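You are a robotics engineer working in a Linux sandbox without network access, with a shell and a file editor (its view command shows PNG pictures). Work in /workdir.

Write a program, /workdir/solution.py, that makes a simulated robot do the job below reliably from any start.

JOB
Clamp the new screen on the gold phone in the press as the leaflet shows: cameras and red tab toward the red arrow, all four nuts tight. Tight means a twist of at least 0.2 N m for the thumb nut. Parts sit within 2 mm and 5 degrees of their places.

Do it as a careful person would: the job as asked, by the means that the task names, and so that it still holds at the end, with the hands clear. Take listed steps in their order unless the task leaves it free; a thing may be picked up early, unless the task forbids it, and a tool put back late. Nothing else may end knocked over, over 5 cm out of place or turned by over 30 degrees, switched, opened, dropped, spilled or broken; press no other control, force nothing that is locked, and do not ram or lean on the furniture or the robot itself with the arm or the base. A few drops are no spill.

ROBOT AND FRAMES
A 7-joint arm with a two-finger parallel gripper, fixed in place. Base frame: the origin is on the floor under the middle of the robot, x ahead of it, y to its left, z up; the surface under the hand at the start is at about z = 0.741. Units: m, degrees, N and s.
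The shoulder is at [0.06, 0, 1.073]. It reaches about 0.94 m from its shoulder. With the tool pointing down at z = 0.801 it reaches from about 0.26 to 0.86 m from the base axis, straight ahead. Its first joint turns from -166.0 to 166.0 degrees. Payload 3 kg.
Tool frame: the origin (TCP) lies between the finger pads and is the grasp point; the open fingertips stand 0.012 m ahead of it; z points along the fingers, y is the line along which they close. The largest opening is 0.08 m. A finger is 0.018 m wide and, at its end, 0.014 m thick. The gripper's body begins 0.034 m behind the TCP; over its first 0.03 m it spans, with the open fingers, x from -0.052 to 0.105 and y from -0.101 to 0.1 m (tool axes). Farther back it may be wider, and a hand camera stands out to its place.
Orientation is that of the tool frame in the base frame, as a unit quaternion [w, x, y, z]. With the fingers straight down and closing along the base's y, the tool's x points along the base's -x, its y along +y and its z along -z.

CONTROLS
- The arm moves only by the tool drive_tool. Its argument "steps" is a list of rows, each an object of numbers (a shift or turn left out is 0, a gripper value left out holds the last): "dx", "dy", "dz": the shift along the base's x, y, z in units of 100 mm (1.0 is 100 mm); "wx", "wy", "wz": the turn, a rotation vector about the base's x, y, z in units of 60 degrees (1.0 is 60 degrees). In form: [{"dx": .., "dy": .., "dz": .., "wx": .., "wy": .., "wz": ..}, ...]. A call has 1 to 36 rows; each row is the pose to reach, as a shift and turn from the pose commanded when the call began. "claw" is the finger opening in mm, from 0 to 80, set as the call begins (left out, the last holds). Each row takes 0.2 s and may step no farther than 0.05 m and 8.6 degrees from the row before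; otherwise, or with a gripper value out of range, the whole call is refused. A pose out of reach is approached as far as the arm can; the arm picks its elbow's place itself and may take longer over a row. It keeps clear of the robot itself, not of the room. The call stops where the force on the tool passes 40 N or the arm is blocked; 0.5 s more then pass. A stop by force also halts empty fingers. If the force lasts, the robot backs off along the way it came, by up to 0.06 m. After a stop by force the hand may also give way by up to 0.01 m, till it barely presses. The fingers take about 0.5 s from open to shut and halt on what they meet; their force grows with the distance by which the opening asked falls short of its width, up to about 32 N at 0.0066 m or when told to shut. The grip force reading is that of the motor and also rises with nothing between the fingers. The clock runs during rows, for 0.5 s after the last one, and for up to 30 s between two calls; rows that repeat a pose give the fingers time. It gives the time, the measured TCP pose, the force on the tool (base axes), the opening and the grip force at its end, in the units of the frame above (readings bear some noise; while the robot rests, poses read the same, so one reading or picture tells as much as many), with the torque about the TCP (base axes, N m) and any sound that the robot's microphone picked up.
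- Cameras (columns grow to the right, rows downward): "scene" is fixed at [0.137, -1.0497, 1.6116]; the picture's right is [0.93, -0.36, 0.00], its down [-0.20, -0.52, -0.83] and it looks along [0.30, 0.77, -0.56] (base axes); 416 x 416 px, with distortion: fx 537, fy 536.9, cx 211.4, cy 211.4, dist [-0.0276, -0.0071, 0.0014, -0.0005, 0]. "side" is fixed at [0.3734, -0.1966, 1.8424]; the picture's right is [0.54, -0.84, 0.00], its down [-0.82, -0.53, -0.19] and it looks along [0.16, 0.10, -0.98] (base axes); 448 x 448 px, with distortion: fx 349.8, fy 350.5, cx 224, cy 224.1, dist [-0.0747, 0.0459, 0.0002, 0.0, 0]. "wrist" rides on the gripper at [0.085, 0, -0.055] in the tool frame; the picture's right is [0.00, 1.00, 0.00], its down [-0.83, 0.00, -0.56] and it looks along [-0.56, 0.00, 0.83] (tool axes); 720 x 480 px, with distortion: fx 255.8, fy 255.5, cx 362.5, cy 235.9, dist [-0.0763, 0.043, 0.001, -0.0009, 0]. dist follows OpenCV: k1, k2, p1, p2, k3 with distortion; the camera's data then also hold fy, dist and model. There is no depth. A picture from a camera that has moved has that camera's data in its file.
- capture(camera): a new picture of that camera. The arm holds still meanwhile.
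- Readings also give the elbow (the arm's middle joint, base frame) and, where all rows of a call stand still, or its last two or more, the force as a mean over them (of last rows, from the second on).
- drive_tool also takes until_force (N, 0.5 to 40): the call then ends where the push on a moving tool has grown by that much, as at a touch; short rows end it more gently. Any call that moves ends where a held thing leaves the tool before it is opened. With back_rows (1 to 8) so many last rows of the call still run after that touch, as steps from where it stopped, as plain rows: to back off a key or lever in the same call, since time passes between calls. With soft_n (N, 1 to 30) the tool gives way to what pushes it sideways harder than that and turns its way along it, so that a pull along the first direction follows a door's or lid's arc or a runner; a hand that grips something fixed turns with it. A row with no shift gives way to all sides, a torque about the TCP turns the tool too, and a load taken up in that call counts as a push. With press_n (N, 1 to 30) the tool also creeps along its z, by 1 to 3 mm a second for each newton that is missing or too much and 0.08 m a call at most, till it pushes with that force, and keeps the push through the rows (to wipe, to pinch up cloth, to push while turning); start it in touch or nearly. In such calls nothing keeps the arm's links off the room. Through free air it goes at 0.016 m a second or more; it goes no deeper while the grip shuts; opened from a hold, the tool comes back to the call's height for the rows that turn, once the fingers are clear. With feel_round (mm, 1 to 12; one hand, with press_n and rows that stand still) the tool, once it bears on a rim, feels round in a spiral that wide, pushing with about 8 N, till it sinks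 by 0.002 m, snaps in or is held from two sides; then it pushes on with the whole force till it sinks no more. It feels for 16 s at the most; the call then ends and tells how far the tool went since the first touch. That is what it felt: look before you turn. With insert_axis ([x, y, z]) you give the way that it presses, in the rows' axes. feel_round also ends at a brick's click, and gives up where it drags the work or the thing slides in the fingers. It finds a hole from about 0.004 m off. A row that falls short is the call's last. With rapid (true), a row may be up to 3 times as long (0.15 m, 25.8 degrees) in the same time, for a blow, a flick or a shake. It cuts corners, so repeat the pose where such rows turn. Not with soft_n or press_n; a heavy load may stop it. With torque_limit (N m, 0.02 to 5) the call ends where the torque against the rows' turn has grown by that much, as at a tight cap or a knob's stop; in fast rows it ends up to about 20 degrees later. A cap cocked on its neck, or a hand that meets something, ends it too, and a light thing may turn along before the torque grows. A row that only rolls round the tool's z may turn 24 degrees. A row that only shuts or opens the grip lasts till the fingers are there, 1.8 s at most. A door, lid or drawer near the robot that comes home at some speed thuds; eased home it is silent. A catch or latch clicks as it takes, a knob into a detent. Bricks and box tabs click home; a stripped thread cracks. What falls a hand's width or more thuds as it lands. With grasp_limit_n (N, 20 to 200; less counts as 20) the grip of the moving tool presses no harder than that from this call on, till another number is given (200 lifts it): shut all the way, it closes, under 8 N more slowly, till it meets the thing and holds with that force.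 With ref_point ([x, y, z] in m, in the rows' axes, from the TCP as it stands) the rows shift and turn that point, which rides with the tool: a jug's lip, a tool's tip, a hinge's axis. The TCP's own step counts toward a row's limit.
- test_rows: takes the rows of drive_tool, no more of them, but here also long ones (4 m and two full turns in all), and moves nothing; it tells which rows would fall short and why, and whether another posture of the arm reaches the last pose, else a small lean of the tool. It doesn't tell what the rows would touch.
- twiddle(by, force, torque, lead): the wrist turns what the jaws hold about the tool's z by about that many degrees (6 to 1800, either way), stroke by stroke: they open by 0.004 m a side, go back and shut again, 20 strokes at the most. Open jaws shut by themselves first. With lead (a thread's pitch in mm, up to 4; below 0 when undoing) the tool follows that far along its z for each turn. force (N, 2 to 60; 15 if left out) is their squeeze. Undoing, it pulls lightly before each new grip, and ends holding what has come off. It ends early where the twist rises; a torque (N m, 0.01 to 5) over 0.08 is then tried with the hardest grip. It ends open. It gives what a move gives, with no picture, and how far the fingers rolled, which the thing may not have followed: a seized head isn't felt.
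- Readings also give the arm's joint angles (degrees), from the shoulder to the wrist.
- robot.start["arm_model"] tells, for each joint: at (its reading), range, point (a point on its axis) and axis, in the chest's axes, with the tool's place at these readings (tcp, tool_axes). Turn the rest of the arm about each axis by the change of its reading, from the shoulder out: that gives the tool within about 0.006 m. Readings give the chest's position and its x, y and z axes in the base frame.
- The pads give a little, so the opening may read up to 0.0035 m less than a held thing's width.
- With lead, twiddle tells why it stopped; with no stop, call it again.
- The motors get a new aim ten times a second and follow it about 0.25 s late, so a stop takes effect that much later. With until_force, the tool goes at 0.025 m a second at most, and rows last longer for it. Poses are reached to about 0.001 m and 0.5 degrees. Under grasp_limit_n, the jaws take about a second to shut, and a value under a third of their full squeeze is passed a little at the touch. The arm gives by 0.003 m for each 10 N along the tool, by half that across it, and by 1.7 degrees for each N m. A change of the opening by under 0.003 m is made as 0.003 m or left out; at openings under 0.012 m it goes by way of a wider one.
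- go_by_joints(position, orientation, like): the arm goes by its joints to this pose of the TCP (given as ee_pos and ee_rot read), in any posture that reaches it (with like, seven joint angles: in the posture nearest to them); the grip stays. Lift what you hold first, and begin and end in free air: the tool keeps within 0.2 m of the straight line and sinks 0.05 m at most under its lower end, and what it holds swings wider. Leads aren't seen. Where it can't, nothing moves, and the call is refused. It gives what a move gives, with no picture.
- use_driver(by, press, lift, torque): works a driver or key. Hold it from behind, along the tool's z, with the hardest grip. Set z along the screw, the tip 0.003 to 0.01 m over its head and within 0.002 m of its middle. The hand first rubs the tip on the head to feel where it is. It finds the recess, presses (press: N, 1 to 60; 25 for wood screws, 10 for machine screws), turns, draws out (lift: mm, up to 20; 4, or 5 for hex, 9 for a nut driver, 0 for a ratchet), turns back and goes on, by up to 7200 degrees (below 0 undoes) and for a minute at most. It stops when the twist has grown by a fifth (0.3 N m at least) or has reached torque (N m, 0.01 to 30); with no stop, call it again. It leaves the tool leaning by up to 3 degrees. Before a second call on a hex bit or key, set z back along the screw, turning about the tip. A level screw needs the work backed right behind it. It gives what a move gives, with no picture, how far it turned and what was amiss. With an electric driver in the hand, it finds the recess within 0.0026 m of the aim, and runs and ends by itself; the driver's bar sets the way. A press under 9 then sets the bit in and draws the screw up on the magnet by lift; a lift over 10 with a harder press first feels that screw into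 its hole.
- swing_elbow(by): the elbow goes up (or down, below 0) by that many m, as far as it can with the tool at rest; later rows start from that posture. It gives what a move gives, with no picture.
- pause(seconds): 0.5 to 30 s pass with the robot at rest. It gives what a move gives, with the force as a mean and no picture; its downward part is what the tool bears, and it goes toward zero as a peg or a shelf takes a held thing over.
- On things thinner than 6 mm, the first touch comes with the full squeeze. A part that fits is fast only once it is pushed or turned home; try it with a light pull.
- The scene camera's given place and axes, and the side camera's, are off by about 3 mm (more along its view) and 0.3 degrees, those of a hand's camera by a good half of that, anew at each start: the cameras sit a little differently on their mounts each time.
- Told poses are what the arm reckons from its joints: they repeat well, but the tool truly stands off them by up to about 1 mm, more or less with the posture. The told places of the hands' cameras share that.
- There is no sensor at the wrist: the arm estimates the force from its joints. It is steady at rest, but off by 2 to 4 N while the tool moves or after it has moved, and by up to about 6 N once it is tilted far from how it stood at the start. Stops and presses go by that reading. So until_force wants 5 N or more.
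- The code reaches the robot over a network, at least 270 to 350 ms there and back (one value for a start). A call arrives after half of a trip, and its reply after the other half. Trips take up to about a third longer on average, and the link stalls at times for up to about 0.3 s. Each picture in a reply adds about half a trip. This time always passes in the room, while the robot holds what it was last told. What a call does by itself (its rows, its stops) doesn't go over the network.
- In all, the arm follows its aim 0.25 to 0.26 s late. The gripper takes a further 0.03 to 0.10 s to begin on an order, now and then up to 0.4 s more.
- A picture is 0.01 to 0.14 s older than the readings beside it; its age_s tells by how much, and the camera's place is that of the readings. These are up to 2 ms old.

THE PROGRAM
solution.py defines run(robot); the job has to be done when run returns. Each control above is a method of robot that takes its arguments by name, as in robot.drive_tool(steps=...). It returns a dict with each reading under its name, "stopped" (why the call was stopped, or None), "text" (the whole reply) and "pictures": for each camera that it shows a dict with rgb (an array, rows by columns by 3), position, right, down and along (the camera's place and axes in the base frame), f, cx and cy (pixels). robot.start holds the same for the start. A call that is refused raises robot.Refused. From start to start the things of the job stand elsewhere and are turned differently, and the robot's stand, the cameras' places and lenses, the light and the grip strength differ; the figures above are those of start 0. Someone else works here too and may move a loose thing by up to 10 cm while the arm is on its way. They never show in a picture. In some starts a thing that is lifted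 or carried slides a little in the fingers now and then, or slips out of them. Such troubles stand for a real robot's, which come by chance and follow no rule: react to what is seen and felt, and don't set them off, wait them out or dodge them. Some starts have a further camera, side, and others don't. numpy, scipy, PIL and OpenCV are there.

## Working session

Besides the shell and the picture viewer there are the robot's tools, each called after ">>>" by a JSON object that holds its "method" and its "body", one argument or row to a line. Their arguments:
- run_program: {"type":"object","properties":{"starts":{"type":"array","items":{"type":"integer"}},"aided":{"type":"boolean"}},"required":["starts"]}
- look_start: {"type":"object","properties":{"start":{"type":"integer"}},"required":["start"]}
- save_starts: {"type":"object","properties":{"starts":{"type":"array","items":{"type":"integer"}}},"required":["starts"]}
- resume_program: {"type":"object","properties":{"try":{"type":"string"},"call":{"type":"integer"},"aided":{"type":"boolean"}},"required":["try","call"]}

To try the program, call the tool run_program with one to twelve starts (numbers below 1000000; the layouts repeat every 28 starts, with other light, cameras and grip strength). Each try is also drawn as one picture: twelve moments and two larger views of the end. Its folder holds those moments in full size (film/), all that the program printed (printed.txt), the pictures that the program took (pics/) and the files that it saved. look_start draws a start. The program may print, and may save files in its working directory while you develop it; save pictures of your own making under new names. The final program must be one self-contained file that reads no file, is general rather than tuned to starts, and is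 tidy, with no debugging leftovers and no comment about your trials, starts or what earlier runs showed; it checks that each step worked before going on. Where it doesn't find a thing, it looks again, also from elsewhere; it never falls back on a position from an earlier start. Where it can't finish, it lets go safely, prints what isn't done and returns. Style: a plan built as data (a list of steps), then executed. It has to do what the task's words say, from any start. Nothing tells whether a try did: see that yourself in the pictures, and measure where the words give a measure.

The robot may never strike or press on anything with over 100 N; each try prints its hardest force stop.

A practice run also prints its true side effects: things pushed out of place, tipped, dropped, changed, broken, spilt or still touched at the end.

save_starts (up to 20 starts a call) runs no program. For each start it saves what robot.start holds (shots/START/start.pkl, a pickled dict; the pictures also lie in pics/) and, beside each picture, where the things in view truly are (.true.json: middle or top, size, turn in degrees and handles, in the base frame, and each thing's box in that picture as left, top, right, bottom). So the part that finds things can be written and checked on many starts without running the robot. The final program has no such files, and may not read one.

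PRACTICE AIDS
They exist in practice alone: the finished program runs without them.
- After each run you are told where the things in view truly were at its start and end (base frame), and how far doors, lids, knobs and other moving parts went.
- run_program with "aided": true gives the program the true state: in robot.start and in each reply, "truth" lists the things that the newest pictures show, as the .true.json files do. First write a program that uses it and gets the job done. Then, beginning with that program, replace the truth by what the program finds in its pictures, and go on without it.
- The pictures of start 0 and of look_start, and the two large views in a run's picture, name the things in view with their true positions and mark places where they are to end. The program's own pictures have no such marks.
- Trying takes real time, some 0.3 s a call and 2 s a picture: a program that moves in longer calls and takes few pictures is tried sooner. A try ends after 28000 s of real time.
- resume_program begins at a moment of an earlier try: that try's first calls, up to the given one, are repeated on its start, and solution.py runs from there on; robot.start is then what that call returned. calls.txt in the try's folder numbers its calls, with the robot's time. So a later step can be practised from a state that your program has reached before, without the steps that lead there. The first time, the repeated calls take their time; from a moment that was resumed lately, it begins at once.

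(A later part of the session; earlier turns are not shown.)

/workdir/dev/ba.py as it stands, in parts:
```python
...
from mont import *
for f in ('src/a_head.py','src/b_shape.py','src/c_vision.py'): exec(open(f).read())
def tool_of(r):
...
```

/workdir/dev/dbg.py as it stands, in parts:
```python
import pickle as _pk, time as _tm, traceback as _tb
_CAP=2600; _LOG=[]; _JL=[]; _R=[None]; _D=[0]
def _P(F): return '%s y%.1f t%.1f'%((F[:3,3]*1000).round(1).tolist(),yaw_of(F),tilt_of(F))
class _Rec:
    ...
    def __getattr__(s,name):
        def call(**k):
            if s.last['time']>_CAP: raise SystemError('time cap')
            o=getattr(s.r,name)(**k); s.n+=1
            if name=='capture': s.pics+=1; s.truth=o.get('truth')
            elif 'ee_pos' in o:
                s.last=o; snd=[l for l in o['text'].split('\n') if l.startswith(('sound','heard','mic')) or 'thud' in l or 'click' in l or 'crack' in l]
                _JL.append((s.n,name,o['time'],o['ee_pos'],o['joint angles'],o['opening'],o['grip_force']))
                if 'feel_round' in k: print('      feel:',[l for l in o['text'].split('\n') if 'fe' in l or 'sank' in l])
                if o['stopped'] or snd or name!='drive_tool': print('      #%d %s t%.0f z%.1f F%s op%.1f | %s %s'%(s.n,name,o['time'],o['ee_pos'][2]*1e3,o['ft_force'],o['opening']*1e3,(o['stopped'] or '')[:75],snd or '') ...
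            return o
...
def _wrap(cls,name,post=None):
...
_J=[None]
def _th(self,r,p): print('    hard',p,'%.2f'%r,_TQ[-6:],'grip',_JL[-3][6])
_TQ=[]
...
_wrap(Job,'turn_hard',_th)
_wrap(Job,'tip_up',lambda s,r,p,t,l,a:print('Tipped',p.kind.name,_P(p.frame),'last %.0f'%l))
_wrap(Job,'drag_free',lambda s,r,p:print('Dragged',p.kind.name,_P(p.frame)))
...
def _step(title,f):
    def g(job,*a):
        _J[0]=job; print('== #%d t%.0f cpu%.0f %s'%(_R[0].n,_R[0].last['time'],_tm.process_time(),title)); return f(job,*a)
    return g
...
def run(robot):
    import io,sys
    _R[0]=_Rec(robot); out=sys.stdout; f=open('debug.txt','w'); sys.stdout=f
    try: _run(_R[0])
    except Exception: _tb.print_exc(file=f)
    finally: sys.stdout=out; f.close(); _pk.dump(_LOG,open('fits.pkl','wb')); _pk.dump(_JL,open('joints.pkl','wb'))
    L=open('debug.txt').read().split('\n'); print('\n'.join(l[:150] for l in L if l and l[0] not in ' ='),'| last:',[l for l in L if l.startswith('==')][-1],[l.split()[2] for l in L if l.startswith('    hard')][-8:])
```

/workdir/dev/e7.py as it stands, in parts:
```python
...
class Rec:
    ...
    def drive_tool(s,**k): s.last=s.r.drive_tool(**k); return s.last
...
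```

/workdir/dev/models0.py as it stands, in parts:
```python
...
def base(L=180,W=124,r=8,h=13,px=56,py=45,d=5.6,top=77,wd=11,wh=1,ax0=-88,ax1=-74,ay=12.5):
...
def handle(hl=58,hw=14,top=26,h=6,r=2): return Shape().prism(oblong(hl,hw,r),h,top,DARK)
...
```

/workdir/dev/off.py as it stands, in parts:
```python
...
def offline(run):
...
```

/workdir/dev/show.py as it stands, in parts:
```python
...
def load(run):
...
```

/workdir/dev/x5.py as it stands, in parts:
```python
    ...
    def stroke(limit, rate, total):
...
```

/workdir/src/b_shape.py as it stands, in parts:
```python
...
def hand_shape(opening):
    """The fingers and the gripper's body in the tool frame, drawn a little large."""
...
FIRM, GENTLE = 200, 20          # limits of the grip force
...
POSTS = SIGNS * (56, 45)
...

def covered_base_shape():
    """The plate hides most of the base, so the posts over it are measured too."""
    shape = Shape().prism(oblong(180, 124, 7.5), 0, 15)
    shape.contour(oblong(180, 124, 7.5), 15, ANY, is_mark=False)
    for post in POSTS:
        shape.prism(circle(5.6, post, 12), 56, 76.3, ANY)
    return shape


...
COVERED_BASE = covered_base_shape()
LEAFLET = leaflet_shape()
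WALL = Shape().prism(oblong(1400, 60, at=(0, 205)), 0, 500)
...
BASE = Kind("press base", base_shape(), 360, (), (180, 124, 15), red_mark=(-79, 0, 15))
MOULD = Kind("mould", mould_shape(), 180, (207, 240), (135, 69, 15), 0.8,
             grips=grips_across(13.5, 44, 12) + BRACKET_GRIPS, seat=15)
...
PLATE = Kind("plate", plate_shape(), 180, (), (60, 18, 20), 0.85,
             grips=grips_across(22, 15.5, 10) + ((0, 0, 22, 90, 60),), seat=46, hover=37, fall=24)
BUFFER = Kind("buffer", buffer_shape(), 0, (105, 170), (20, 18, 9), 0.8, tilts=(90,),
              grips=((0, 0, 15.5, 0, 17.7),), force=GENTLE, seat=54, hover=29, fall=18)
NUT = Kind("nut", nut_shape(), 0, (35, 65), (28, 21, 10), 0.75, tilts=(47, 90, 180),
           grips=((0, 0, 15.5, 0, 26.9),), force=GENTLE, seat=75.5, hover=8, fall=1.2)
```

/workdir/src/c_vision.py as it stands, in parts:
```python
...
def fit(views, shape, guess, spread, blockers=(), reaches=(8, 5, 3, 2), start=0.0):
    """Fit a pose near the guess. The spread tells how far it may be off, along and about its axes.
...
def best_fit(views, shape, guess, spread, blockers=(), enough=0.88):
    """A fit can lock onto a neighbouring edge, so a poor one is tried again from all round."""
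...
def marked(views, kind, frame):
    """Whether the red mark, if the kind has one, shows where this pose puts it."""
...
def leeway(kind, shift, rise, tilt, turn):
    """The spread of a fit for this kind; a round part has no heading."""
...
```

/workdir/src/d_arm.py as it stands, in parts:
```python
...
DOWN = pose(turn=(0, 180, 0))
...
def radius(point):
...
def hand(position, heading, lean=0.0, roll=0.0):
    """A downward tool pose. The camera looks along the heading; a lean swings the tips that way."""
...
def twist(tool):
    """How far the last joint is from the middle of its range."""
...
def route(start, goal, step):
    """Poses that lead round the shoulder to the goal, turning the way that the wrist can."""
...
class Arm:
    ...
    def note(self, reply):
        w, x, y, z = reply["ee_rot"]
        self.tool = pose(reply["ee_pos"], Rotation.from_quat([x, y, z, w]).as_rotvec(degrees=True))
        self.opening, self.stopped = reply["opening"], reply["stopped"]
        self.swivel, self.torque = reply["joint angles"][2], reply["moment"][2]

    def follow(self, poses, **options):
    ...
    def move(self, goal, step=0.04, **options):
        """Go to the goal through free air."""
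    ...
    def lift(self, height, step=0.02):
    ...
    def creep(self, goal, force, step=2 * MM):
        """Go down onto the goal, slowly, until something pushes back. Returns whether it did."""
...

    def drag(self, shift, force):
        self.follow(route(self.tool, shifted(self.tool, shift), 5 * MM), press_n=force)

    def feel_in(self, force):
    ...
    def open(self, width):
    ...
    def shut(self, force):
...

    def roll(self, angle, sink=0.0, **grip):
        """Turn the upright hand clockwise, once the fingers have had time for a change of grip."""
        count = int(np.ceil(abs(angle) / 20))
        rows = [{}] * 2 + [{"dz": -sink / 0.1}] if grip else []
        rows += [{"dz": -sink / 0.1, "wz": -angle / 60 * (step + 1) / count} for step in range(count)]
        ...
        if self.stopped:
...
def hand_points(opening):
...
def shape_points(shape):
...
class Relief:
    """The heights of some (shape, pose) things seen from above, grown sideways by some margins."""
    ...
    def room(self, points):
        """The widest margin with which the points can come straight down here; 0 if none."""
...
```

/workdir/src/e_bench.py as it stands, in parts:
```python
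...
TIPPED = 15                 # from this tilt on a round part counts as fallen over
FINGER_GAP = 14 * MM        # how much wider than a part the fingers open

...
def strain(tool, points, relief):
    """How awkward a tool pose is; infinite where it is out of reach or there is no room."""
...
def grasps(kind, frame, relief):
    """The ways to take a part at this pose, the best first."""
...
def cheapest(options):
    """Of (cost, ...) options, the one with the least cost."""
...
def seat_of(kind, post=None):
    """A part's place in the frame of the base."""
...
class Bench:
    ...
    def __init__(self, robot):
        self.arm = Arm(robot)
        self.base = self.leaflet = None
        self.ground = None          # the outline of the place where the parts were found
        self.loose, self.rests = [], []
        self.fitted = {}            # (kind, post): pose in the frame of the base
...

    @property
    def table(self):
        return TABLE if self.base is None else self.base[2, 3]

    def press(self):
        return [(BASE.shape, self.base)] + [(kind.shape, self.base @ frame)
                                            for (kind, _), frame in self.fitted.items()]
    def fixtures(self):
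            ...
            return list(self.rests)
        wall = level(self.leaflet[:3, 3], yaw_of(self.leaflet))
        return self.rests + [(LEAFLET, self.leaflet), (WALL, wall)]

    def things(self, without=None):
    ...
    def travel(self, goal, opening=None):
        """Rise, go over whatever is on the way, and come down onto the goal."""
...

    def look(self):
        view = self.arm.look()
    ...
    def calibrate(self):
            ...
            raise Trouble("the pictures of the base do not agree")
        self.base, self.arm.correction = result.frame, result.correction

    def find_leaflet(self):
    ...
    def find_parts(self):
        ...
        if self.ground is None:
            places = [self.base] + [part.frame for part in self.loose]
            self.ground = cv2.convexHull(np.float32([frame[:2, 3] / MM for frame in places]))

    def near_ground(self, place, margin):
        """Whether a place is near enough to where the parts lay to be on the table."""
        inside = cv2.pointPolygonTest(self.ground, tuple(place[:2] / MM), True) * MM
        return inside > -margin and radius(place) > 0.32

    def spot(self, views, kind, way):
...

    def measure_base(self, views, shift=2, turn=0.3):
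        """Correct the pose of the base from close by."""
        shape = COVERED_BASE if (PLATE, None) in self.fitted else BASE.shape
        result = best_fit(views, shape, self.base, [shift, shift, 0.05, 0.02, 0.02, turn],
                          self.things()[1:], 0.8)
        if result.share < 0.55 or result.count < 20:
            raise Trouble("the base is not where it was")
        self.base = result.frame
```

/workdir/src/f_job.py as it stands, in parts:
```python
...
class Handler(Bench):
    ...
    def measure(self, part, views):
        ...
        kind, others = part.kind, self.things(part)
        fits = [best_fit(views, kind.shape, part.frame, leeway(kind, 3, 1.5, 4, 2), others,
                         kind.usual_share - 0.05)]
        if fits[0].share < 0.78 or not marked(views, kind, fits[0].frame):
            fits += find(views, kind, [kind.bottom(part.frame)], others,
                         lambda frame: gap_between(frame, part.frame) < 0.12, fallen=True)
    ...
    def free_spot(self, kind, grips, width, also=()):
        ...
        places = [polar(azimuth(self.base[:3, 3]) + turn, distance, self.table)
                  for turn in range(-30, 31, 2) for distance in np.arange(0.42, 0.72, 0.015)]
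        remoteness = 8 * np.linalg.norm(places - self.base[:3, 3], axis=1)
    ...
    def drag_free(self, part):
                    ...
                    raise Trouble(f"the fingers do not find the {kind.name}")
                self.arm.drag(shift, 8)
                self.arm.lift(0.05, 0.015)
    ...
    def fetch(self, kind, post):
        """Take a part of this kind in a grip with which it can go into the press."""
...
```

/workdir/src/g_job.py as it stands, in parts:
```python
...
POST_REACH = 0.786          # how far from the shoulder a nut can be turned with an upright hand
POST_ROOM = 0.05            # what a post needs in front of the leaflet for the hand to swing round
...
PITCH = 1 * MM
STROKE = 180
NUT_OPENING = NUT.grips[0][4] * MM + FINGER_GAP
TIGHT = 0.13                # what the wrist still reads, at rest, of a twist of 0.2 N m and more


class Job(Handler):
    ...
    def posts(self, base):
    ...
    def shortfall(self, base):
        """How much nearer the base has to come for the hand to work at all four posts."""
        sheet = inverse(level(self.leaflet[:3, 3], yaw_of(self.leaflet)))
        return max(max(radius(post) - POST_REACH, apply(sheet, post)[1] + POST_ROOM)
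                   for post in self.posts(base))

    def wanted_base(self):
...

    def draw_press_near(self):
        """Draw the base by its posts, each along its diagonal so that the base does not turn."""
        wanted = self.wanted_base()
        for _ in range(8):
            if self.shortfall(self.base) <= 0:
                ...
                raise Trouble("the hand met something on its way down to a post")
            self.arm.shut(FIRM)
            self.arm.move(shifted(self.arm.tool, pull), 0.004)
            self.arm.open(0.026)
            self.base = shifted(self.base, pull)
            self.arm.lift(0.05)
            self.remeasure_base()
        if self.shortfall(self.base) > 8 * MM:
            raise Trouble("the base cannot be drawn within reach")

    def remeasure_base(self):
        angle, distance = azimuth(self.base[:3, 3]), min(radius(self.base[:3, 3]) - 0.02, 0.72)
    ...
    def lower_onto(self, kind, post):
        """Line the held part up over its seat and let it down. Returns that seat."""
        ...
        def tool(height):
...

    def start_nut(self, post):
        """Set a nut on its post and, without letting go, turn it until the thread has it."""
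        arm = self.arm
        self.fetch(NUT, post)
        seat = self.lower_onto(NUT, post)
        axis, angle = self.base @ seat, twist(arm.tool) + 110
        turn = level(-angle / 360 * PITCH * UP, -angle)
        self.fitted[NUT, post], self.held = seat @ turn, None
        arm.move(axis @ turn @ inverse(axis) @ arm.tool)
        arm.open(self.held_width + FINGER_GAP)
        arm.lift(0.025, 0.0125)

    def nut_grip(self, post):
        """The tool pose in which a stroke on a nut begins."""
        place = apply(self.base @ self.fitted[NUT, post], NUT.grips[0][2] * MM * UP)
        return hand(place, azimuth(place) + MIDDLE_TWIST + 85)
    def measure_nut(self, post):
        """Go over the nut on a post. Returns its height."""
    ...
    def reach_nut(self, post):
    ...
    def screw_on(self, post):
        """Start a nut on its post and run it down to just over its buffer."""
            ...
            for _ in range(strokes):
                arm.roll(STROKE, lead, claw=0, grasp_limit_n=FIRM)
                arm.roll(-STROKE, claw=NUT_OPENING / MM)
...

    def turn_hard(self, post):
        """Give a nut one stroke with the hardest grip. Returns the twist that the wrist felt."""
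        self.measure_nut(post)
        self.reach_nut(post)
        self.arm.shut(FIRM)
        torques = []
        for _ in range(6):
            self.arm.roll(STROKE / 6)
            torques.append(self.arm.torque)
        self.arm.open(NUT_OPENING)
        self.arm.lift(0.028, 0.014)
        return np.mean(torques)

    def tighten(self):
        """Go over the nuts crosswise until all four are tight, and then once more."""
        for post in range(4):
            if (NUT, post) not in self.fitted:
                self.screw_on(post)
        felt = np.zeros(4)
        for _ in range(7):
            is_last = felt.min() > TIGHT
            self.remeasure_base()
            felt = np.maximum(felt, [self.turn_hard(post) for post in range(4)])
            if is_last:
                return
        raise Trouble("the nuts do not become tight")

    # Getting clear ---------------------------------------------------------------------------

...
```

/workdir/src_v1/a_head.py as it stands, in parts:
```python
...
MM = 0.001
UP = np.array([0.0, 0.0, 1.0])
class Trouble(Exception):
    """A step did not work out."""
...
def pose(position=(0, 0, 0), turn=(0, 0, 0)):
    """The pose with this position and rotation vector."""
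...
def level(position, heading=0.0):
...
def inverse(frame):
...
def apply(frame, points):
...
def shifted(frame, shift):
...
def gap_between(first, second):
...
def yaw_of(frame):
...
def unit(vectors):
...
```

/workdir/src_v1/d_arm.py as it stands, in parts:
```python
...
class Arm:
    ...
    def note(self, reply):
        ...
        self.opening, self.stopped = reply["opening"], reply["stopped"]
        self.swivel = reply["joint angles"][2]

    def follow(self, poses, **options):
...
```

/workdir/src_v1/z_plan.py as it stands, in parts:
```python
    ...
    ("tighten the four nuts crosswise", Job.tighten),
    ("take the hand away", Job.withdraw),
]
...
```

>>> {"method": "resume_program", "body": {
  "try": "022_start62",
  "call": 914
}}

```text
start 62: the program ran to its end; ended at 1886 s after 72 calls; force stops 1, the hardest at 40 N; side effects: press nut is still touched; picture: runs/023_start62/film.png
truly, at the start (base frame, m): press base middle [0.588, 0.566, 0.78], turned -46.0 degrees; phone mould middle [0.442, 0.707, 0.755], turned 135.0 degrees; opened gold phone middle [0.284, 0.595, 0.76], turned -42.0 degrees; new screen middle [0.31, 0.686, 0.757], turned -39.0 degrees; pressure pad middle [0.552, 0.326, 0.747], turned -45.0 degrees; pressure plate middle [0.73, 0.402, 0.755], turned -40.0 degrees; rubber buffer middle [0.504, 0.48, 0.75], turned 30.0 degrees; rubber buffer middle [0.301, 0.488, 0.748], turned -96.0 degrees; rubber buffer middle [0.365, 0.548, 0.75], turned -57.0 degrees; rubber buffer middle [0.224, 0.526, 0.748], turned 22.0 degrees; thumb nut middle [0.34, 0.383, 0.747], turned 74.0 degrees; thumb nut middle [0.439, 0.559, 0.749], turned 130.0 degrees; thumb nut middle [0.597, 0.181, 0.747],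 turned -147.0 degrees; thumb nut middle [0.5, 0.287, 0.747], turned 168.0 degrees; phone rest middle [0.284, 0.595, 0.749], turned -42.0 degrees
truly, at the end (base frame, m): press base middle [0.558, 0.535, 0.78], turned -47.0 degrees; phone mould middle [0.558, 0.535, 0.77], turned 133.0 degrees; opened gold phone middle [0.558, 0.535, 0.77], turned -47.0 degrees; new screen middle [0.558, 0.535, 0.776], turned -47.0 degrees; pressure pad middle [0.558, 0.535, 0.782], turned -47.0 degrees; pressure plate middle [0.558, 0.535, 0.8], turned -47.0 degrees; rubber buffer middle [0.563, 0.464, 0.803], turned 39.0 degrees; rubber buffer middle [0.487, 0.545, 0.803], turned -109.0 degrees; rubber buffer middle [0.552, 0.607, 0.803], turned -61.0 degrees; rubber buffer middle [0.629, 0.526, 0.803], turned 10.0 degrees; thumb nut middle [0.487, 0.545, 0.819], turned 161.0 degrees; thumb nut middle [0.563, 0.464, 0.819], turned -132.0 degrees; thumb nut middle [0.629, 0.525, 0.819], turned 119.0 degrees; thumb nut middle [0.552, 0.607, 0.819], turned -150.0 degrees; leaflet middle [0.662, 0.747, 0.873], turned -46.0 degrees; phone rest middle [0.284, 0.595, 0.749], turned -42.0 degrees
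 0.2 F [2.3, 2.3, -0.6] j7 -62.8 g 20.7 op 0.0263 z 0.8291
nut 6 0.15 M0 -0.02 stopped in row 5: the torque grew by the amount asked; the commanded p Mz -0.01 F [-0.3, -0.5, 0.6] j7 -106.7 g 21.0 op 0.0254 z 0.8294
nut 6 0.2 M0 -0.12 stopped in row 4: the torque grew by the amount asked; the commanded p Mz -0.18 F [1.1, 0.8, 1.4] j7 -107.3 g 20.6 op 0.0254 z 0.8294
nut 6 0.25 M0 0.14 - Mz 0.14 F [3.7, 2.8, -0.1] j7 -67.3 g 21.8 op 0.026 z 0.8297
nut 6 0.3 M0 -0.17 stopped in row 4: the torque grew by the amount asked; the commanded p Mz 0.03 F [0.2, -1.0, 0.0] j7 -104.7 g 20.4 op 0.0254 z 0.829
nut 6 0.35 M0 -0.1 stopped in row 6: the torque grew by the amount asked; the commanded p Mz -0.04 F [3.3, 1.1, -1.2] j7 -103.8 g 21.9 op 0.0254 z 0.8297
nut 6 0.4 M0 -0.08 stopped in row 6: the torque grew by the amount asked; the commanded p Mz 0.18 F [1.3, -0.4, -1.0] j7 -102.2 g 21.1 op 0.0254 z 0.8297
nut 6 0.5 M0 -0.12 - Mz 0.21 F [6.8, 5.6, -0.3] j7 -66.3 g 21.5 op 0.0259 z 0.83
tw 0.15 ['mean force: [1.96, 0.61, -0.76]', 'moment: [-0.18, 0.17, 0.05]', 'stops so far: 1, the hardest at 40 N', 'fingers rolled: 2.0', 'strokes: 2', 'stopped: the twist at the wrist rose to the torque asked for']
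tw 0.2 ['mean force: [1.07, 1.33, -0.95]', 'moment: [-0.21, 0.12, -0.02]', 'stops so far: 1, the hardest at 40 N', 'fingers rolled: 16.0', 'strokes: 2', 'stopped: the twist at the wrist rose to the torque asked for']
tw 0.25 ['mean force: [0.09, 0.9, -0.43]', 'moment: [-0.15, -0.02, -0.02]', 'stops so far: 1, the hardest at 40 N', 'fingers rolled: 17.0', 'strokes: 2', 'stopped: the twist at the wrist rose to the torque asked for']
tw 0.3 ['mean force: [0.51, 0.31, -0.16]', 'moment: [-0.05, 0.22, -0.03]', 'stops so far: 1, the hardest at 40 N', 'fingers rolled: 22.0', 'strokes: 2', 'stopped: the twist at the wrist rose to the torque asked for']
shut - Mz -0.12 F [-0.4, -2.7, 0.0] j7 -120.0 g 20.9 op 0.0263 z 0.8301
push - Mz -0.08 F [-1.6, -4.0, 1.8] j7 -120.0 g 20.8 op 0.0263 z 0.83
push - Mz -0.11 F [-3.4, -5.6, 6.0] j7 -120.0 g 21.0 op 0.0263 z 0.83
push - Mz -0.08 F [-3.9, -6.4, 8.0] j7 -120.0 g 20.5 op 0.0263 z 0.83
push - Mz -0.11 F [-4.4, -7.0, 10.8] j7 -120.0 g 20.6 op 0.0263 z 0.8297
push - Mz 0.0 F [-4.3, -7.3, 12.2] j7 -120.0 g 20.4 op 0.0263 z 0.8285
push - Mz 0.0 F [-1.8, -5.4, 12.8] j7 -119.9 g 21.5 op 0.0264 z 0.8283
push - Mz 0.06 F [-1.4, -4.9, 13.2] j7 -119.9 g 21.5 op 0.0264 z 0.8268
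push - Mz 0.09 F [-2.0, -5.6, 14.9] j7 -119.8 g 20.6 op 0.0263 z 0.8264
```

```bash
cd /workdir; head -18 runs/023_start62/printed.txt | cut -c1-200
```

```text
down - Mz 0.04 F [0.9, 0.6, 1.4] j7 -122.4 g 0.0 op 0.0408 z 0.8287
air 2 0.05 stopped in row 8: the torque grew by the amount asked; the commanded p Mz 0.01 F [0.9, -0.2, -0.1] j7 -113.7 g 0.1 op 0.0408 z 0.8291
air 2 0.1 - Mz -0.04 F [1.3, 0.2, -0.1] j7 -66.8 g 0.0 op 0.0408 z 0.8287
air 2 0.2 - Mz -0.01 F [0.2, 0.9, -1.3] j7 -63.7 g 0.1 op 0.0408 z 0.8293
air 6 0.05 stopped in row 5: the torque grew by the amount asked; the commanded p Mz -0.03 F [-0.2, 0.4, -0.1] j7 -104.1 g 0.0 op 0.0408 z 0.8285
air 6 0.1 - Mz -0.03 F [0.9, 0.2, -0.3] j7 -66.5 g 0.0 op 0.0408 z 0.8284
air 6 0.2 - Mz -0.02 F [-0.5, 0.5, 0.5] j7 -63.2 g 0.0 op 0.0408 z 0.8282
nut 2 0.15 M0 0.04 stopped in row 5: the torque grew by the amount asked; the commanded p Mz -0.11 F [-0.3, 0.1, 0.3] j7 -112.5 g 21.2 op 0.0254 z 0.829
nut 2 0.2 M0 -0.01 stopped in row 8: the torque grew by the amount asked; the commanded p Mz -0.2 F [1.2, 0.2, 0.4] j7 -111.2 g 21.3 op 0.0253 z 0.829
nut 2 0.25 M0 0.04 stopped in row 9: the torque grew by the amount asked; the commanded p Mz -0.05 F [0.8, -0.3, 0.1] j7 -111.0 g 20.8 op 0.0254 z 0.829
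nut 2 0.3 M0 -0.05 stopped in row 9: the torque grew by the amount asked; the commanded p Mz -0.07 F [-0.7, -0.8, 0.3] j7 -110.3 g 20.8 op 0.0254 z 0.8289
nut 2 0.35 M0 -0.09 stopped in row 9: the torque grew by the amount asked; the commanded p Mz -0.19 F [0.7, -0.4, 0.0] j7 -109.4 g 21.2 op 0.0253 z 0.829
nut 2 0.4 M0 0.01 - Mz 0.08 F [1.3, 0.2, 0.3] j7 -67.5 g 21.2 op 0.0261 z 0.8292
nut 2 0.5 M0 0.03 - Mz 0.2 F [2.3, 2.3, -0.6] j7 -62.8 g 20.7 op 0.0263 z 0.8291
nut 6 0.15 M0 -0.02 stopped in row 5: the torque grew by the amount asked; the commanded p Mz -0.01 F [-0.3, -0.5, 0.6] j7 -106.7 g 21.0 op 0.0254 z 0.8294
nut 6 0.2 M0 -0.12 stopped in row 4: the torque grew by the amount asked; the commanded p Mz -0.18 F [1.1, 0.8, 1.4] j7 -107.3 g 20.6 op 0.0254 z 0.8294
nut 6 0.25 M0 0.14 - Mz 0.14 F [3.7, 2.8, -0.1] j7 -67.3 g 21.8 op 0.026 z 0.8297
nut 6 0.3 M0 -0.17 stopped in row 4: the torque grew by the amount asked; the commanded p Mz 0.03 F [0.2, -1.0, 0.0] j7 -104.7 g 20.4 op 0.0254 z 0.829
```

```bash
cd /workdir && python3 - <<'E'
import glob,re,pickle,collections,numpy as np
S=collections.defaultdict(list)
for r in sorted(glob.glob('runs/02[12]_*')):
    try: L=pickle.load(open(r+'/fits.pkl','rb'))
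    except: continue
    lines=[l.split() for l in open(r+'/debug.txt') if re.match(r' +#\d+ p\d+ ',l)]
    for l,e in zip(lines,L):
        S[(e[0],e[3][0] if e[3] else 'cov')].append((float(l[3]),int(l[4][1:])))
for k,v in sorted(S.items()):
    v=np.array(v); print(k,len(v),np.sort(v[:,0])[:6],'med',np.median(v[:,0]),'nmin',v[:,1].min())
E
grep -B3 -A12 "bring the press" runs/022_start67/debug.txt | cut -c1-170 | head -30
```

```text
('calibrate', 'press base') 11 [0.95 0.96 0.97 0.98 0.98 0.98] med 0.98 nmin 943.0
('measure', 'buffer') 46 [0.55 0.6  0.63 0.66 0.73 0.81] med 0.95 nmin 81.0
('measure', 'mould') 20 [0.76 0.79 0.82 0.84 0.84 0.85] med 0.875 nmin 517.0
('measure', 'nut') 55 [0.   0.15 0.25 0.32 0.39 0.41] med 0.9 nmin 0.0
('measure', 'pad') 6 [0.92 0.93 1.   1.   1.   1.  ] med 1.0 nmin 293.0
('measure', 'phone') 6 [0.85 0.88 0.88 0.95 0.96 0.96] med 0.915 nmin 499.0
('measure', 'plate') 7 [0.71 0.86 0.89 0.91 0.96 0.97] med 0.91 nmin 189.0
('measure', 'screen') 22 [0.09 0.33 0.81 0.84 0.88 0.88] med 0.945 nmin 18.0
('measure_base', 'cov') 167 [0.51 0.51 0.54 0.54 0.56 0.57] med 0.83 nmin 8.0
('measure_base', 'press base') 100 [0.23 0.24 0.45 0.69 0.83 0.85] med 0.98 nmin 66.0
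('measure_held', 'buffer') 112 [0.56 0.56 0.57 0.6  0.63 0.63] med 0.855 nmin 20.0
('measure_held', 'mould') 18 [0.62 0.63 0.64 0.64 0.64 0.64] med 0.66 nmin 148.0
('measure_held', 'nut') 116 [0.87 0.87 0.87 0.9  0.91 0.92] med 1.0 nmin 45.0
('measure_held', 'pad') 18 [0.76 0.78 0.78 0.79 0.8  0.8 ] med 0.8 nmin 82.0
('measure_held', 'phone') 21 [0.82 0.82 0.83 0.85 0.85 0.86] med 0.9 nmin 198.0
('measure_held', 'plate') 18 [0.84 0.85 0.88 0.89 0.89 0.89] med 0.915 nmin 106.0
('measure_held', 'screen') 19 [0.85 0.9  0.9  0.91 0.92 0.93] med 0.94 nmin 112.0
('measure_nut', 'nut') 205 [0.79 0.79 0.79 0.81 0.81 0.81] med 0.98 nmin 66.0
('put_in', 'buffer') 24 [0.93 0.94 0.96 0.97 0.97 0.97] med 1.0 nmin 70.0
('put_in', 'mould') 6 [0.83 0.83 0.83 0.85 0.86 0.86] med 0.84 nmin 306.0
('put_in', 'pad') 6 [0.99 0.99 0.99 0.99 0.99 1.  ] med 0.99 nmin 148.0
('put_in', 'phone') 6 [0.8  0.84 0.92 0.92 0.93 0.95] med 0.92 nmin 214.0
('put_in', 'plate') 6 [0.87 1.   1.   1.   1.   1.  ] med 1.0 nmin 120.0
('put_in', 'screen') 6 [0.82 0.83 0.85 0.87 0.89 0.94] med 0.86 nmin 120.0
    took buffer cost 3.4 grip [0.0, 0.0, 16.6] tilt 8 twist -67 r 0.805 op 15.1
      #62 drive_tool t116 z758.2 F[2.5, -1.6, 0.9] op15.1 | stopped in row 13: the force on the tool changed by as much as was asked; t 
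    laid [586.3, 398.8, 741.4] y157.3 t0.3
== #64 t119 cpu22 bring the press within reach
      #66 swing_elbow t123 z850.3 F[2.0, -1.1, 0.5] op32.1 |   0 None [18.1, -118.3]
      #72 drive_tool t137 z797.6 F[0.3, -0.4, 2.0] op0.0 | stopped in row 3: the held thing left the tool; the commanded pose is now t 
Trouble with the step 'bring the press within reach': the arm was stopped (stopped in row 3: the held thing left the tool; the commanded pose is now the measured one).
      #78 p21 measure_base 0.45 n244 d[2.1, -11.9, 0.0] r[0.0, -0.0, -1.0]
      #84 p24 measure_base 0.94 n516 d[-0.5, -0.8, 0.0] r[0.0, -0.0, -0.0]
    base [536.5, 570.8, 741.4] y-44.2 t0.0 short 8.4
    parts [('phone', '[214.9, 592.2, 755.0] y-54.4 t1.2'), ('screen', '[319.9, 633.2, 755.4] y-32.9 t0.6'), ('buffer', '[596.4, 255.3, 741.4] y143.7 t0.0'), ('nut', '[370
== #96 t175 cpu41 bring the press within reach
      #97 swing_elbow t193 z1001.6 F[0.5, 1.1, 2.3] op79.9 |   0 None [31.6, 7.1]
      #111 p32 measure_base 0.98 n494 d[-2.4, 2.4, 0.0] r[-0.0, -0.0, -0.8]
    base [538.3, 559.4, 741.4] y-45.0 t0.0 short 1.0
      #124 p34 measure_base 0.97 n531 d[0.7, -0.7, 0.0] r[-0.0, 0.0, 0.3]
    base [529.3, 559.4, 741.4] y-44.7 t0.0 short -4.6
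== #124 t242 cpu42 set the mould on the two pins
      #129 p36 measure 0.86 n517 d[-0.3, 1.3, 0.3] r[0.1, -0.0, -0.2]
    seen [341.9, 779.5, 741.4] y133.4 t0.0 [(0.742, 0)]
    took mould cost 7.1 grip [65.2, -17.5, 26.0] tilt 0 twist -68 r 0.785 op 4.8
      #138 drive_tool t270 z767.7 F[1.7, -1.9, 2.1] op4.8 | stopped in row 13: the force on the tool changed by as much as was asked; t 
    laid [670.0, 323.8, 741.0] y-2.0 t0.1
      #144 p38 measure 0.88 n642 d[0.4, -0.3, 0.4] r[-0.2, -0.2, -0.1]
```

```bash
cd /workdir && grep -n -A1 -E " measure 0\.[4567]" runs/02[12]*/debug.txt | cut -c1-170 | grep -v "^--" | head -50
```

```text
runs/021_start57/debug.txt:28:      #100 p33 measure 0.55 n110 d[-3.3, 2.2, -2.3] r[-2.1, -4.6, -0.0]
runs/021_start57/debug.txt-29-    seen [604.0, -216.1, 740.6] y13.7 t0.0 [(0.742, 0)]
runs/021_start57/debug.txt:42:      #130 p38 measure 0.78 n118 d[1.0, 0.8, 3.0] r[8.2, -7.8, 0.0]
runs/021_start57/debug.txt-43-    seen [554.3, 272.4, 753.9] y-77.5 t91.9 [(0.738, 90)]
runs/021_start58/debug.txt:20:      #72 p28 measure 0.60 n81 d[-0.8, -0.4, -0.2] r[-0.9, 6.6, -0.0]
runs/021_start58/debug.txt-21-    seen [704.6, -148.1, 743.0] y127.3 t7.5 [(0.742, 0)]
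runs/021_start58/debug.txt:38:      #117 p35 measure 0.69 n108 d[2.0, -2.0, 4.4] r[8.0, -3.9, -0.0]
runs/021_start58/debug.txt-39-    seen [587.8, -131.4, 753.0] y-161.0 t91.1 [(0.738, 90)]
runs/021_start58/debug.txt:45:      #137 p39 measure 0.58 n89 d[0.4, -0.0, 0.2] r[-1.0, -1.0, 0.0]
runs/021_start58/debug.txt-46-    seen [521.3, 134.5, 751.7] y-120.5 t176.5 [(0.74, 180)]
runs/021_start58/debug.txt:50:      #159 p49 measure 0.41 n64 d[0.2, 0.3, -2.6] r[-3.4, 4.8, -0.0]
runs/021_start58/debug.txt-51-    seen [520.6, 134.3, 752.4] y-113.6 t176.9 [(0.74, 180)]
runs/021_start58/debug.txt:56:      #176 p51 measure 0.73 n118 d[-1.6, 1.2, -3.9] r[-0.8, 7.2, 0.0]
runs/021_start58/debug.txt-57-    seen [617.3, -131.9, 753.2] y19.1 t90.8 [(0.738, 90)]
runs/021_start58/debug.txt:63:      #192 p53 measure 0.73 n117 d[-0.1, 0.7, -6.0] r[0.7, -13.2, -0.0]
runs/021_start58/debug.txt-64-    seen [531.3, -98.5, 738.4] y-174.6 t0.0 [(0.74, 0)]
runs/021_start61/debug.txt:13:      #52 p20 measure 0.66 n108 d[-5.6, 0.8, 3.5] r[9.0, -5.5, -0.0]
runs/021_start61/debug.txt-14-    seen [589.3, -156.5, 750.9] y-69.6 t92.0 [(0.738, 90)]
runs/021_start61/debug.txt:18:      #75 p30 measure 0.73 n119 d[0.6, -1.3, -0.4] r[-2.0, -4.4, -0.0]
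runs/021_start61/debug.txt-19-    seen [589.4, -156.5, 750.9] y-71.0 t92.5 [(0.738, 90)]
runs/021_start61/debug.txt:44:      #136 p39 measure 0.46 n74 d[2.0, -0.6, 4.8] r[-0.6, -2.0, -0.0]
runs/021_start61/debug.txt-45-    seen [540.1, -30.6, 754.6] y-115.4 t177.1 []
runs/021_start61/debug.txt:49:      #159 p49 measure 0.41 n64 d[4.4, 1.9, 0.6] r[3.1, -10.4, 0.0]
runs/021_start61/debug.txt-50-    seen [539.9, -31.3, 754.7] y-141.8 t177.2 []
runs/022_start57/debug.txt:267:      #308 p86 measure 0.72 n123 d[-3.2, 0.5, 0.8] r[-1.7, 1.1, 0.0]
runs/022_start57/debug.txt-268-    seen [371.5, 66.3, 741.0] y57.1 t0.0 [(0.74, 0)]
runs/022_start57/debug.txt:319:      #429 p99 measure 0.71 n121 d[-1.1, 0.2, 0.2] r[-7.7, -2.1, 0.0]
runs/022_start57/debug.txt-320-    seen [466.1, 39.5, 741.6] y44.7 t12.0 [(0.738, 11)]
runs/022_start61/debug.txt:10:      #40 p18 measure 0.76 n557 d[-0.4, -0.1, 0.1] r[0.1, -0.1, 0.1]
runs/022_start61/debug.txt-11-    seen [727.5, 326.2, 740.9] y109.1 t0.0 [(0.742, 0)]
runs/022_start61/debug.txt:19:      #70 p28 measure 0.79 n575 d[-0.5, 0.2, 0.4] r[0.2, -0.1, 0.1]
runs/022_start61/debug.txt-20-    seen [725.3, 325.7, 740.9] y108.5 t0.0 [(0.742, 0)]
runs/022_start61/debug.txt:93:      #207 p66 measure 0.71 n189 d[-0.0, 1.4, 1.9] r[-0.0, -0.3, -0.0]
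runs/022_start61/debug.txt-94-    seen [701.8, -157.2, 740.7] y85.4 t0.0 [(0.742, 0)]
runs/022_start70/debug.txt:340:      #535 p123 measure 0.79 n133 d[-0.1, 1.3, 0.9] r[0.4, 0.8, 0.0]
runs/022_start70/debug.txt-341-    seen [364.8, 512.5, 740.7] y141.1 t0.0 [(0.742, 0)]
runs/022_start72/debug.txt:13:      #50 p20 measure 0.63 n119 d[0.2, -1.6, 1.4] r[1.4, -0.2, 0.0]
runs/022_start72/debug.txt-14-    seen [480.5, 531.7, 742.0] y89.3 t0.0 [(0.742, 0)]
runs/022_start78/debug.txt:7:      #33 p16 measure 0.48 n81 d[-0.2, 0.6, 0.1] r[0.5, -1.3, -0.0]
runs/022_start78/debug.txt-8-    seen [814.4, 85.9, 741.4] y0.3 t0.0 []
```

```bash
cd /workdir && rm -rf src_v2 && cp -r src src_v2 && python3 - <<'E'
import re
def sub(f,a,b,n=1):
    s=open(f).read(); assert s.count(a)>=1,(f,a); open(f,'w').write(s.replace(a,b,n))
# ---- shapes
sub('src/b_shape.py','''def covered_base_shape():
    """The plate hides most of the base, so the posts over it are measured too."""''','''def covered_base_shape():
    """What shows of the base under the plate, and of the posts over it."""''')
# ---- arm
sub('src/d_arm.py','''        self.swivel, self.torque = reply["joint angles"][2], reply["moment"][2]
''','''        self.swivel = reply["joint angles"][2]
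''')
sub('src/d_arm.py','''    def drag(self, shift, force):
        self.follow(route(self.tool, shifted(self.tool, shift), 5 * MM), press_n=force)
''','''    def drag(self, shift, **options):
        """Slide something along the table; the load keeps the tool a little short of its aim."""
        self.follow(route(self.tool, shifted(self.tool, shift), 4.5 * MM), **options)
''')
s=open('src/d_arm.py').read()
a=s.index('    def roll(self'); b=s.index('    def look(self')
s=s[:a]+'''    def roll(self, angle, step=20, sink=0.0, **options):
        """Change the grip, then turn the upright hand clockwise.

        Returns whether the twist reached the torque limit, if one is given.
        """
        turns = np.linspace(0, -angle, int(np.ceil(abs(angle) / step)) + 1)
        rows = [{}] * 2 + [{"dz": -sink / 0.1, "wz": float(turn / 60)} for turn in turns]
        self.note(self.robot.drive_tool(steps=rows, **options))
        if self.stopped and "torque" not in self.stopped:
            raise Trouble(f"the hand was stopped ({self.stopped})")
        return bool(self.stopped)

'''+s[b:]
open('src/d_arm.py','w').write(s)
sub('src/f_job.py','self.arm.drag(shift, 8)','self.arm.drag(shift, press_n=8)')
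# ---- bench
sub('src/e_bench.py','''FINGER_GAP = 14 * MM ''','''FREE_DEPTH = 0.42           # so far in front of the leaflet a part is well clear of the table's edge
FINGER_GAP = 14 * MM ''')
sub('src/e_bench.py','''        self.ground = None          # the outline of the place where the parts were found
''','''        self.ground = None          # the corners of the work area, seen from the leaflet's foot
''')
sub('src/e_bench.py','''    def press(self):''','''    @property
    def foot(self):
        """The level frame at the leaflet's lower edge, with y away from the robot."""
        return level(self.leaflet[:3, 3], yaw_of(self.leaflet))

    def press(self):''')
sub('src/e_bench.py','''        wall = level(self.leaflet[:3, 3], yaw_of(self.leaflet))
        return self.rests + [(LEAFLET, self.leaflet), (WALL, wall)]''','''        return self.rests + [(LEAFLET, self.leaflet), (WALL, self.foot)]''')
sub('src/e_bench.py','''            places = [self.base] + [part.frame for part in self.loose]
            self.ground = cv2.convexHull(np.float32([frame[:2, 3] / MM for frame in places]))
''','''            places = [self.base[:3, 3]] + [part.frame[:3, 3] for part in self.loose]
            places = np.vstack([apply(inverse(self.foot), places)[:, :2], (0, -FREE_DEPTH)])
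            self.ground = places.min(axis=0), places.max(axis=0)
''')
sub('src/e_bench.py','''        """Whether a place is near enough to where the parts lay to be on the table."""
        inside = cv2.pointPolygonTest(self.ground, tuple(place[:2] / MM), True) * MM
        return inside > -margin and radius(place) > 0.32
''','''        """Whether a place is near enough to the work area to be on the table."""
        local = apply(inverse(self.foot), place)[:2]
        return (np.linalg.norm(local - np.clip(local, *self.ground)) < margin
                and local[1] > -FREE_DEPTH - 0.11 and radius(place) > 0.32)
''')
s=open('src/e_bench.py').read()
a=s.index('    def measure_base(self')
s=s[:a]+'''    def measure_base(self, views, shift=2, turn=0.3):
        """Correct the pose of the base from close by, by way of the plate once that hides it."""
        covered = (PLATE, None) in self.fitted
        kind, seat = (PLATE, self.fitted[PLATE, None]) if covered else (BASE, np.eye(4))
        others = [thing for thing in self.things()[1:] if thing[0] is not kind.shape]
        spread = leeway(kind, shift, 0.7, 0.3, turn) if covered else leeway(kind, shift, 0.05, 0.02, turn)
        result = best_fit(views, kind.shape, self.base @ seat, spread, others, 0.8)
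        if result.share < 0.55 or result.count < 20:
            raise Trouble("the base is not where it was")
        self.base = level([*result.frame[:2, 3], self.table], yaw_of(result.frame @ inverse(seat)))
        if covered:
            self.base = fit(views, COVERED_BASE, self.base, leeway(BASE, 0.4, 0.05, 0.02, 0.2),
                            self.things()[1:], (2, 2)).frame
'''
open('src/e_bench.py','w').write(s)
# ---- handler
sub('src/f_job.py','''        fits = [best_fit(views, kind.shape, part.frame, leeway(kind, 3, 1.5, 4, 2), others,
                         kind.usual_share - 0.05)]
        if fits[0].share < 0.78 or not marked(views, kind, fits[0].frame):
''','''        first = best_fit(views, kind.shape, part.frame, leeway(kind, 3, 1.5, 4, 2), others,
                         kind.usual_share - 0.05)
        fits = [first] if first.share > 0.6 else []
        if first.share < 0.78 or not marked(views, kind, first.frame):
''')
sub('src/f_job.py','for turn in range(-30, 31, 2) for distance in np.arange(0.42, 0.72, 0.015)]','for turn in range(-40, 41, 2) for distance in np.arange(0.39, 0.72, 0.015)]')
# ---- job
sub('src/g_job.py','''TIGHT = 0.13                # what the wrist still reads, at rest, of a twist of 0.2 N m and more
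''','''TIGHT = 0.28                # the twist that proves 0.2 N m in spite of the noise in its reading
WRENCH = 0.42               # the twist up to which the nuts are turned
NEAR_HOME = 0.035           # how far from its first place the press may stay
''')
sub('src/g_job.py','''        sheet = inverse(level(self.leaflet[:3, 3], yaw_of(self.leaflet)))
        return max(max(radius(post) - POST_REACH, apply(sheet, post)[1] + POST_ROOM)
''','''        return max(max(radius(post) - POST_REACH, apply(inverse(self.foot), post)[1] + POST_ROOM)
''')
sub('src/g_job.py','''        wanted = self.wanted_base()
        for _ in range(8):''','''        wanted, self.home = self.wanted_base(), self.base if self.home is None else self.home
        for _ in range(8):''')
sub('src/g_job.py','''            self.arm.shut(FIRM)
            self.arm.move(shifted(self.arm.tool, pull), 0.004)
            self.arm.open(0.026)
            self.base = shifted(self.base, pull)
            self.arm.lift(0.05)
            self.remeasure_base()
        if self.shortfall(self.base) > 8 * MM:
            raise Trouble("the base cannot be drawn within reach")
''','''            self.slide_press(pull, 0.026)
        if self.shortfall(self.base) > 8 * MM:
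            raise Trouble("the base cannot be drawn within reach")

    def slide_press(self, shift, opening):
        """Grip what is between the fingers, slide the press by it, and see where that stands."""
        arm = self.arm
        arm.shut(FIRM)
        start = arm.tool[:3, 3].copy()
        arm.drag(shift)
        self.base = shifted(self.base, (arm.tool[:3, 3] - start) * (1, 1, 0))
        arm.open(opening)
        arm.lift(0.05)
        self.remeasure_base()

    def slide_press_back(self):
        """If the press was drawn far, take it back by the plate's handle."""
        for _ in range(3):
            shift = (self.home - self.base)[:3, 3] * (1, 1, 0)
            if np.linalg.norm(shift) < NEAR_HOME + 5 * MM:
                return
            shift -= (NEAR_HOME - 5 * MM) * unit(shift)
            plate, relief = self.base @ self.fitted[PLATE, None], self.relief()
            ....
''')
E
grep -n "home" src/*.py
```

```text
src/b_shape.py:186:    fall: float = 5             # from how far over the seat it is guided home when let go
src/g_job.py:52:        wanted, self.home = self.wanted_base(), self.base if self.home is None else self.home
src/g_job.py:93:            shift = (self.home - self.base)[:3, 3] * (1, 1, 0)
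```

```bash
cd /workdir && python3 - <<'E'
def sub(f,a,b,n=1):
    s=open(f).read(); assert s.count(a)>=1,(f,a); open(f,'w').write(s.replace(a,b,n))
s=open('src/g_job.py').read()
a=s.index('    def draw_press_near'); b=s.index('    def remeasure_base')
s=s[:a]+'''    def slide_press(self, tool, opening, shift):
        """Grip the press at this tool pose, slide it, and see where it has come to stand."""
        arm = self.arm
        self.travel(shifted(tool, 0.045 * UP), opening)
        if arm.creep(tool, 9):
            raise Trouble("the hand met something on its way down to the press")
        arm.shut(FIRM)
        arm.drag(shift)
        self.base = shifted(self.base, (arm.tool - tool)[:3, 3] * (1, 1, 0))
        arm.open(opening)
        arm.lift(0.05)
        self.remeasure_base()

    def draw_press_near(self):
        """Draw the base by its posts, each along its diagonal so that the base does not turn."""
        wanted, footprint = self.wanted_base(), shape_points(BASE.shape)
        for _ in range(8):
            others, options = Relief(self.things()[1:], self.table - 4 * MM), []
            for post, length in itertools.product(self.posts(self.base), range(6, 31, 3)):
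                pull = unit(post - self.base[:3, 3]) * length * MM
                moved = shifted(self.base, pull)
                if others.room(apply(moved, footprint)):
                    left = max(self.shortfall(moved) + 2 * MM, 0) + 0.2 * gap_between(moved, wanted)
                    options.append((left, post, pull))
            if self.shortfall(self.base) <= 0 or not options:
                break
            _, post, pull = cheapest(options)
            heading, relief = np.degrees(np.arctan2(pull[1], pull[0])), self.relief()
            tools = [(strain(tool, hand_points(POST_OPENING), relief) + 3 * (turn % 180 == 0), tool)
                     for turn in (90, -90, 0, 180)
                     for tool in [hand(post + 0.055 * UP, heading + turn)]]
            self.slide_press(cheapest(tools)[1], POST_OPENING, pull)
        if self.shortfall(self.base) > 8 * MM:
            raise Trouble("the base cannot be drawn within reach")

    def slide_press_back(self):
        """If the press was drawn far, push it back by the plate's handle, with a finger's face."""
        for _ in range(4):
            shift = (self.home - self.base)[:3, 3] * (1, 1, 0)
            if np.linalg.norm(shift) < NEAR_HOME:
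                return
            shift -= 0.7 * NEAR_HOME * unit(shift)
            relief, options = self.relief(), []
            for grasp in grasps(PLATE, self.base @ self.fitted[PLATE, None], relief):
                tool, opening = grasp.frame @ grasp.grip, grasp.width + FINGER_GAP
                cost = grasp.cost + strain(shifted(tool, shift), hand_points(opening), relief)
                options.append((cost - 8 * abs(tool[:3, 1] @ unit(shift)), tool, opening))
            cost, tool, opening = cheapest(options + [(np.inf, None, None)])
            if cost == np.inf:
                break
            self.slide_press(tool, opening, shift)
        raise Trouble("the press cannot be pushed back")

'''+s[b:]
a=s.index('    def start_nut'); b=s.index('    def nut_grip')
s=s[:a]+'''    def start_nut(self, post):
        """Set a nut on its post and, without letting go, turn it until the thread has it."""
        arm = self.arm
        self.fetch(NUT, post)
        seat = self.lower_onto(NUT, post)
        axis, angles = self.base @ seat, np.linspace(0, -twist(arm.tool) - 110, 34)
        turns = [level(angle / 360 * PITCH * UP, angle) for angle in angles]
        self.fitted[NUT, post], self.held = seat @ turns[-1], None
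        tools = [axis @ turn @ inverse(axis) @ arm.tool for turn in turns]
        arm.follow(tools[1:18])
        arm.follow(tools[18:])
        arm.open(NUT_OPENING)
        arm.lift(0.025, 0.0125)

'''+s[b:]
s=s.replace('arm.roll(STROKE, lead, claw=0','arm.roll(STROKE, sink=lead, claw=0')
a=s.index('    def turn_hard'); b=s.index('    # Getting clear')
s=s[:a]+'''    def turn_hard(self, post):
        """Give a nut one stroke. Returns whether it was tight before that."""
        arm, grip = self.arm, {"claw": 0, "grasp_limit_n": FIRM}
        self.measure_nut(post)
        self.reach_nut(post)
        was_tight = arm.roll(70, step=4, torque_limit=TIGHT, **grip)
        arm.open(NUT_OPENING)
        arm.roll(STROKE - 70, step=8, torque_limit=WRENCH, **grip)
        arm.open(NUT_OPENING)
        arm.lift(0.028, 0.014)
        return was_tight

    def tighten(self):
        """Go over the nuts crosswise until all four have proved tight in two rounds."""
        for post in range(4):
            if (NUT, post) not in self.fitted:
                self.screw_on(post)
        proofs = np.zeros(4)
        for _ in range(12):
            self.remeasure_base()
            proofs += [self.turn_hard(post) for post in range(4)]
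            if proofs.min() >= 2:
                return
        raise Trouble("the nuts do not become tight")

'''+s[b:]
s=s.replace('''NEAR_HOME = 0.035 ''','''NEAR_HOME = 0.04  ''').replace('''SNUG = ''','''POST_OPENING = 0.026
SNUG = ''',1)
open('src/g_job.py','w').write(s)
sub('src/e_bench.py','''        self.base = self.leaflet = None
''','''        self.base = self.leaflet = None
        self.home = None            # where the base stood at first
''')
sub('src/e_bench.py','''        self.base, self.arm.correction = result.frame, result.correction
''','''        self.base = self.home = result.frame
        self.arm.correction = result.correction
''')
sub('src/z_plan.py','''    ("take the hand away"''','''    ("put the press back near its first place", Job.slide_press_back),
    ("take the hand away"''')
# debug
s=open('dev/dbg.py').read()
a=s.index('def _th('); b=s.index("_wrap(Job,'tip_up'")
s=s[:a]+'''_wrap(Job,'turn_hard',lambda s,r,p:print('    hard',p,int(r),'j7',[round(_JL[i][4][6]-_JL[i-1][4][6]) for i in (-4,-2)],'grip',_JL[-4][6]))
_ST=[]
def _state(j): return dict(base=j.base,home=j.home,leaflet=j.leaflet,ground=j.ground,loose=[(p.kind.name,p.frame) for p in j.loose],rests=[r[1] for r in j.rests],fitted={(k.name,p):f for (k,p),f in j.fitted.items()},tool=j.arm.tool.copy(),correction=j.arm.correction,mount=j.arm.mount,n=_R[0].n,pics=_R[0].pics)
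_rc=Job.recover
def _recover(s): _ST.append(('trouble',_state(s))); return _rc(s)
Job.recover=_recover
'''+s[b:]
s=s.replace("_J[0]=job; print","_J[0]=job; _ST.append((title,_state(job))); print").replace("_pk.dump(_JL,","_pk.dump(_ST,open('states.pkl','wb')); _pk.dump(_JL,")
s=s.replace("[l.split()[2] for l in L if l.startswith('    hard')][-8:])","''.join(l.split()[2] for l in L if l.startswith('    hard')),'grip',max(j[6] for j in _JL))")
s=s.replace("if o['stopped'] or snd","if (o['stopped'] and 'torque_limit' not in k) or snd").replace('_CAP=2600','_CAP=3200')
open('dev/dbg.py','w').write(s)
E
./mk.sh dev/dbg.py; cat > dev/t22.py <<'E'
# offline: measure_base by plate on logged views
exec(open('dev/off.py').read())
for run in sys.argv[1:]:
    job,L,V=offline(run); out=[]; nb=0; nn=0
    for e in L:
        if e[0]!='measure_base' or e[3] or len(e[2])>1: continue
        job.base=e[4]; tool=e[2][0][2]
        job.fitted={(MOULD,None):seat_of(MOULD),(PLATE,None):seat_of(PLATE)}
        for t in e[6] or []:
            k={'rubber buffer':BUFFER,'thumb nut':NUT}.get(t['name'])
            for p in range(4):
                if k and np.linalg.norm(apply(job.base,np.r_[POSTS[p]*MM,0])[:2]-t['centre'][:2])<.003 and t['foot_top_z'][0]<.82: job.fitted[k,p]=shifted(seat_of(k,p),(0,0,-.005*(k is NUT)))
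        v=V(e[1]); v.blockers=[(hand_shape(e[2][0][3]),tool),(NUT.shape,tool@DOWN@pose((0,0,-.0155)))]
        others=[t for t in job.things()[1:] if t[0] is not PLATE.shape]
        r=best_fit([v],PLATE.shape,job.base@seat_of(PLATE),leeway(PLATE,2,.7,.3,.3),others,.8)
        try: job.measure_base([v])
        except Trouble: print('fail',e[1])
        out.append((r.share,r.count,*((inverse(e[5])@r.frame)[:3,3]*1e3),*((inverse(e[5])@job.base)[:2,3]*1e3)))
    out=np.array(out); print(run,len(out),'min share',np.sort(out[:,0])[:3].round(2),'n',out[:,1].min(),'mean',out[:,2:].mean(0).round(2),'max',np.abs(out[:,[2,3,5,6]]).max(0).round(2))
E
python3 dev/t22.py 022_start61 022_start62 022_start65 022_start70 022_start57 022_start67
```

```text
022_start61 19 min share [0.84 0.85 0.86] n 28.0 mean [ 1.17 -0.83 46.54  1.23 -0.76] max [2.06 1.77 2.11 1.72]
022_start62 18 min share [0.81 0.81 0.82] n 30.0 mean [ 1.53  1.46 46.05  1.42  1.34] max [2.29 2.38 2.39 2.2 ]
022_start65 20 min share [0.73 0.8  0.82] n 57.0 mean [ 1.25  0.86 46.72  1.24  0.81] max [2.02 2.   2.03 2.1 ]
022_start70 18 min share [0.74 0.76 0.81] n 29.0 mean [-1.44  0.27 46.53 -1.44  0.2 ] max [2.36 0.87 2.18 0.85]
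022_start57 18 min share [0.65 0.79 0.8 ] n 26.0 mean [ 0.42 -0.97 45.79  0.51 -1.09] max [1.21 2.07 1.3  2.3 ]
022_start67 16 min share [0.72 0.8  0.82] n 28.0 mean [-1.51 -0.54 46.29 -1.42 -0.68] max [2.19 1.69 2.1  1.61]
```

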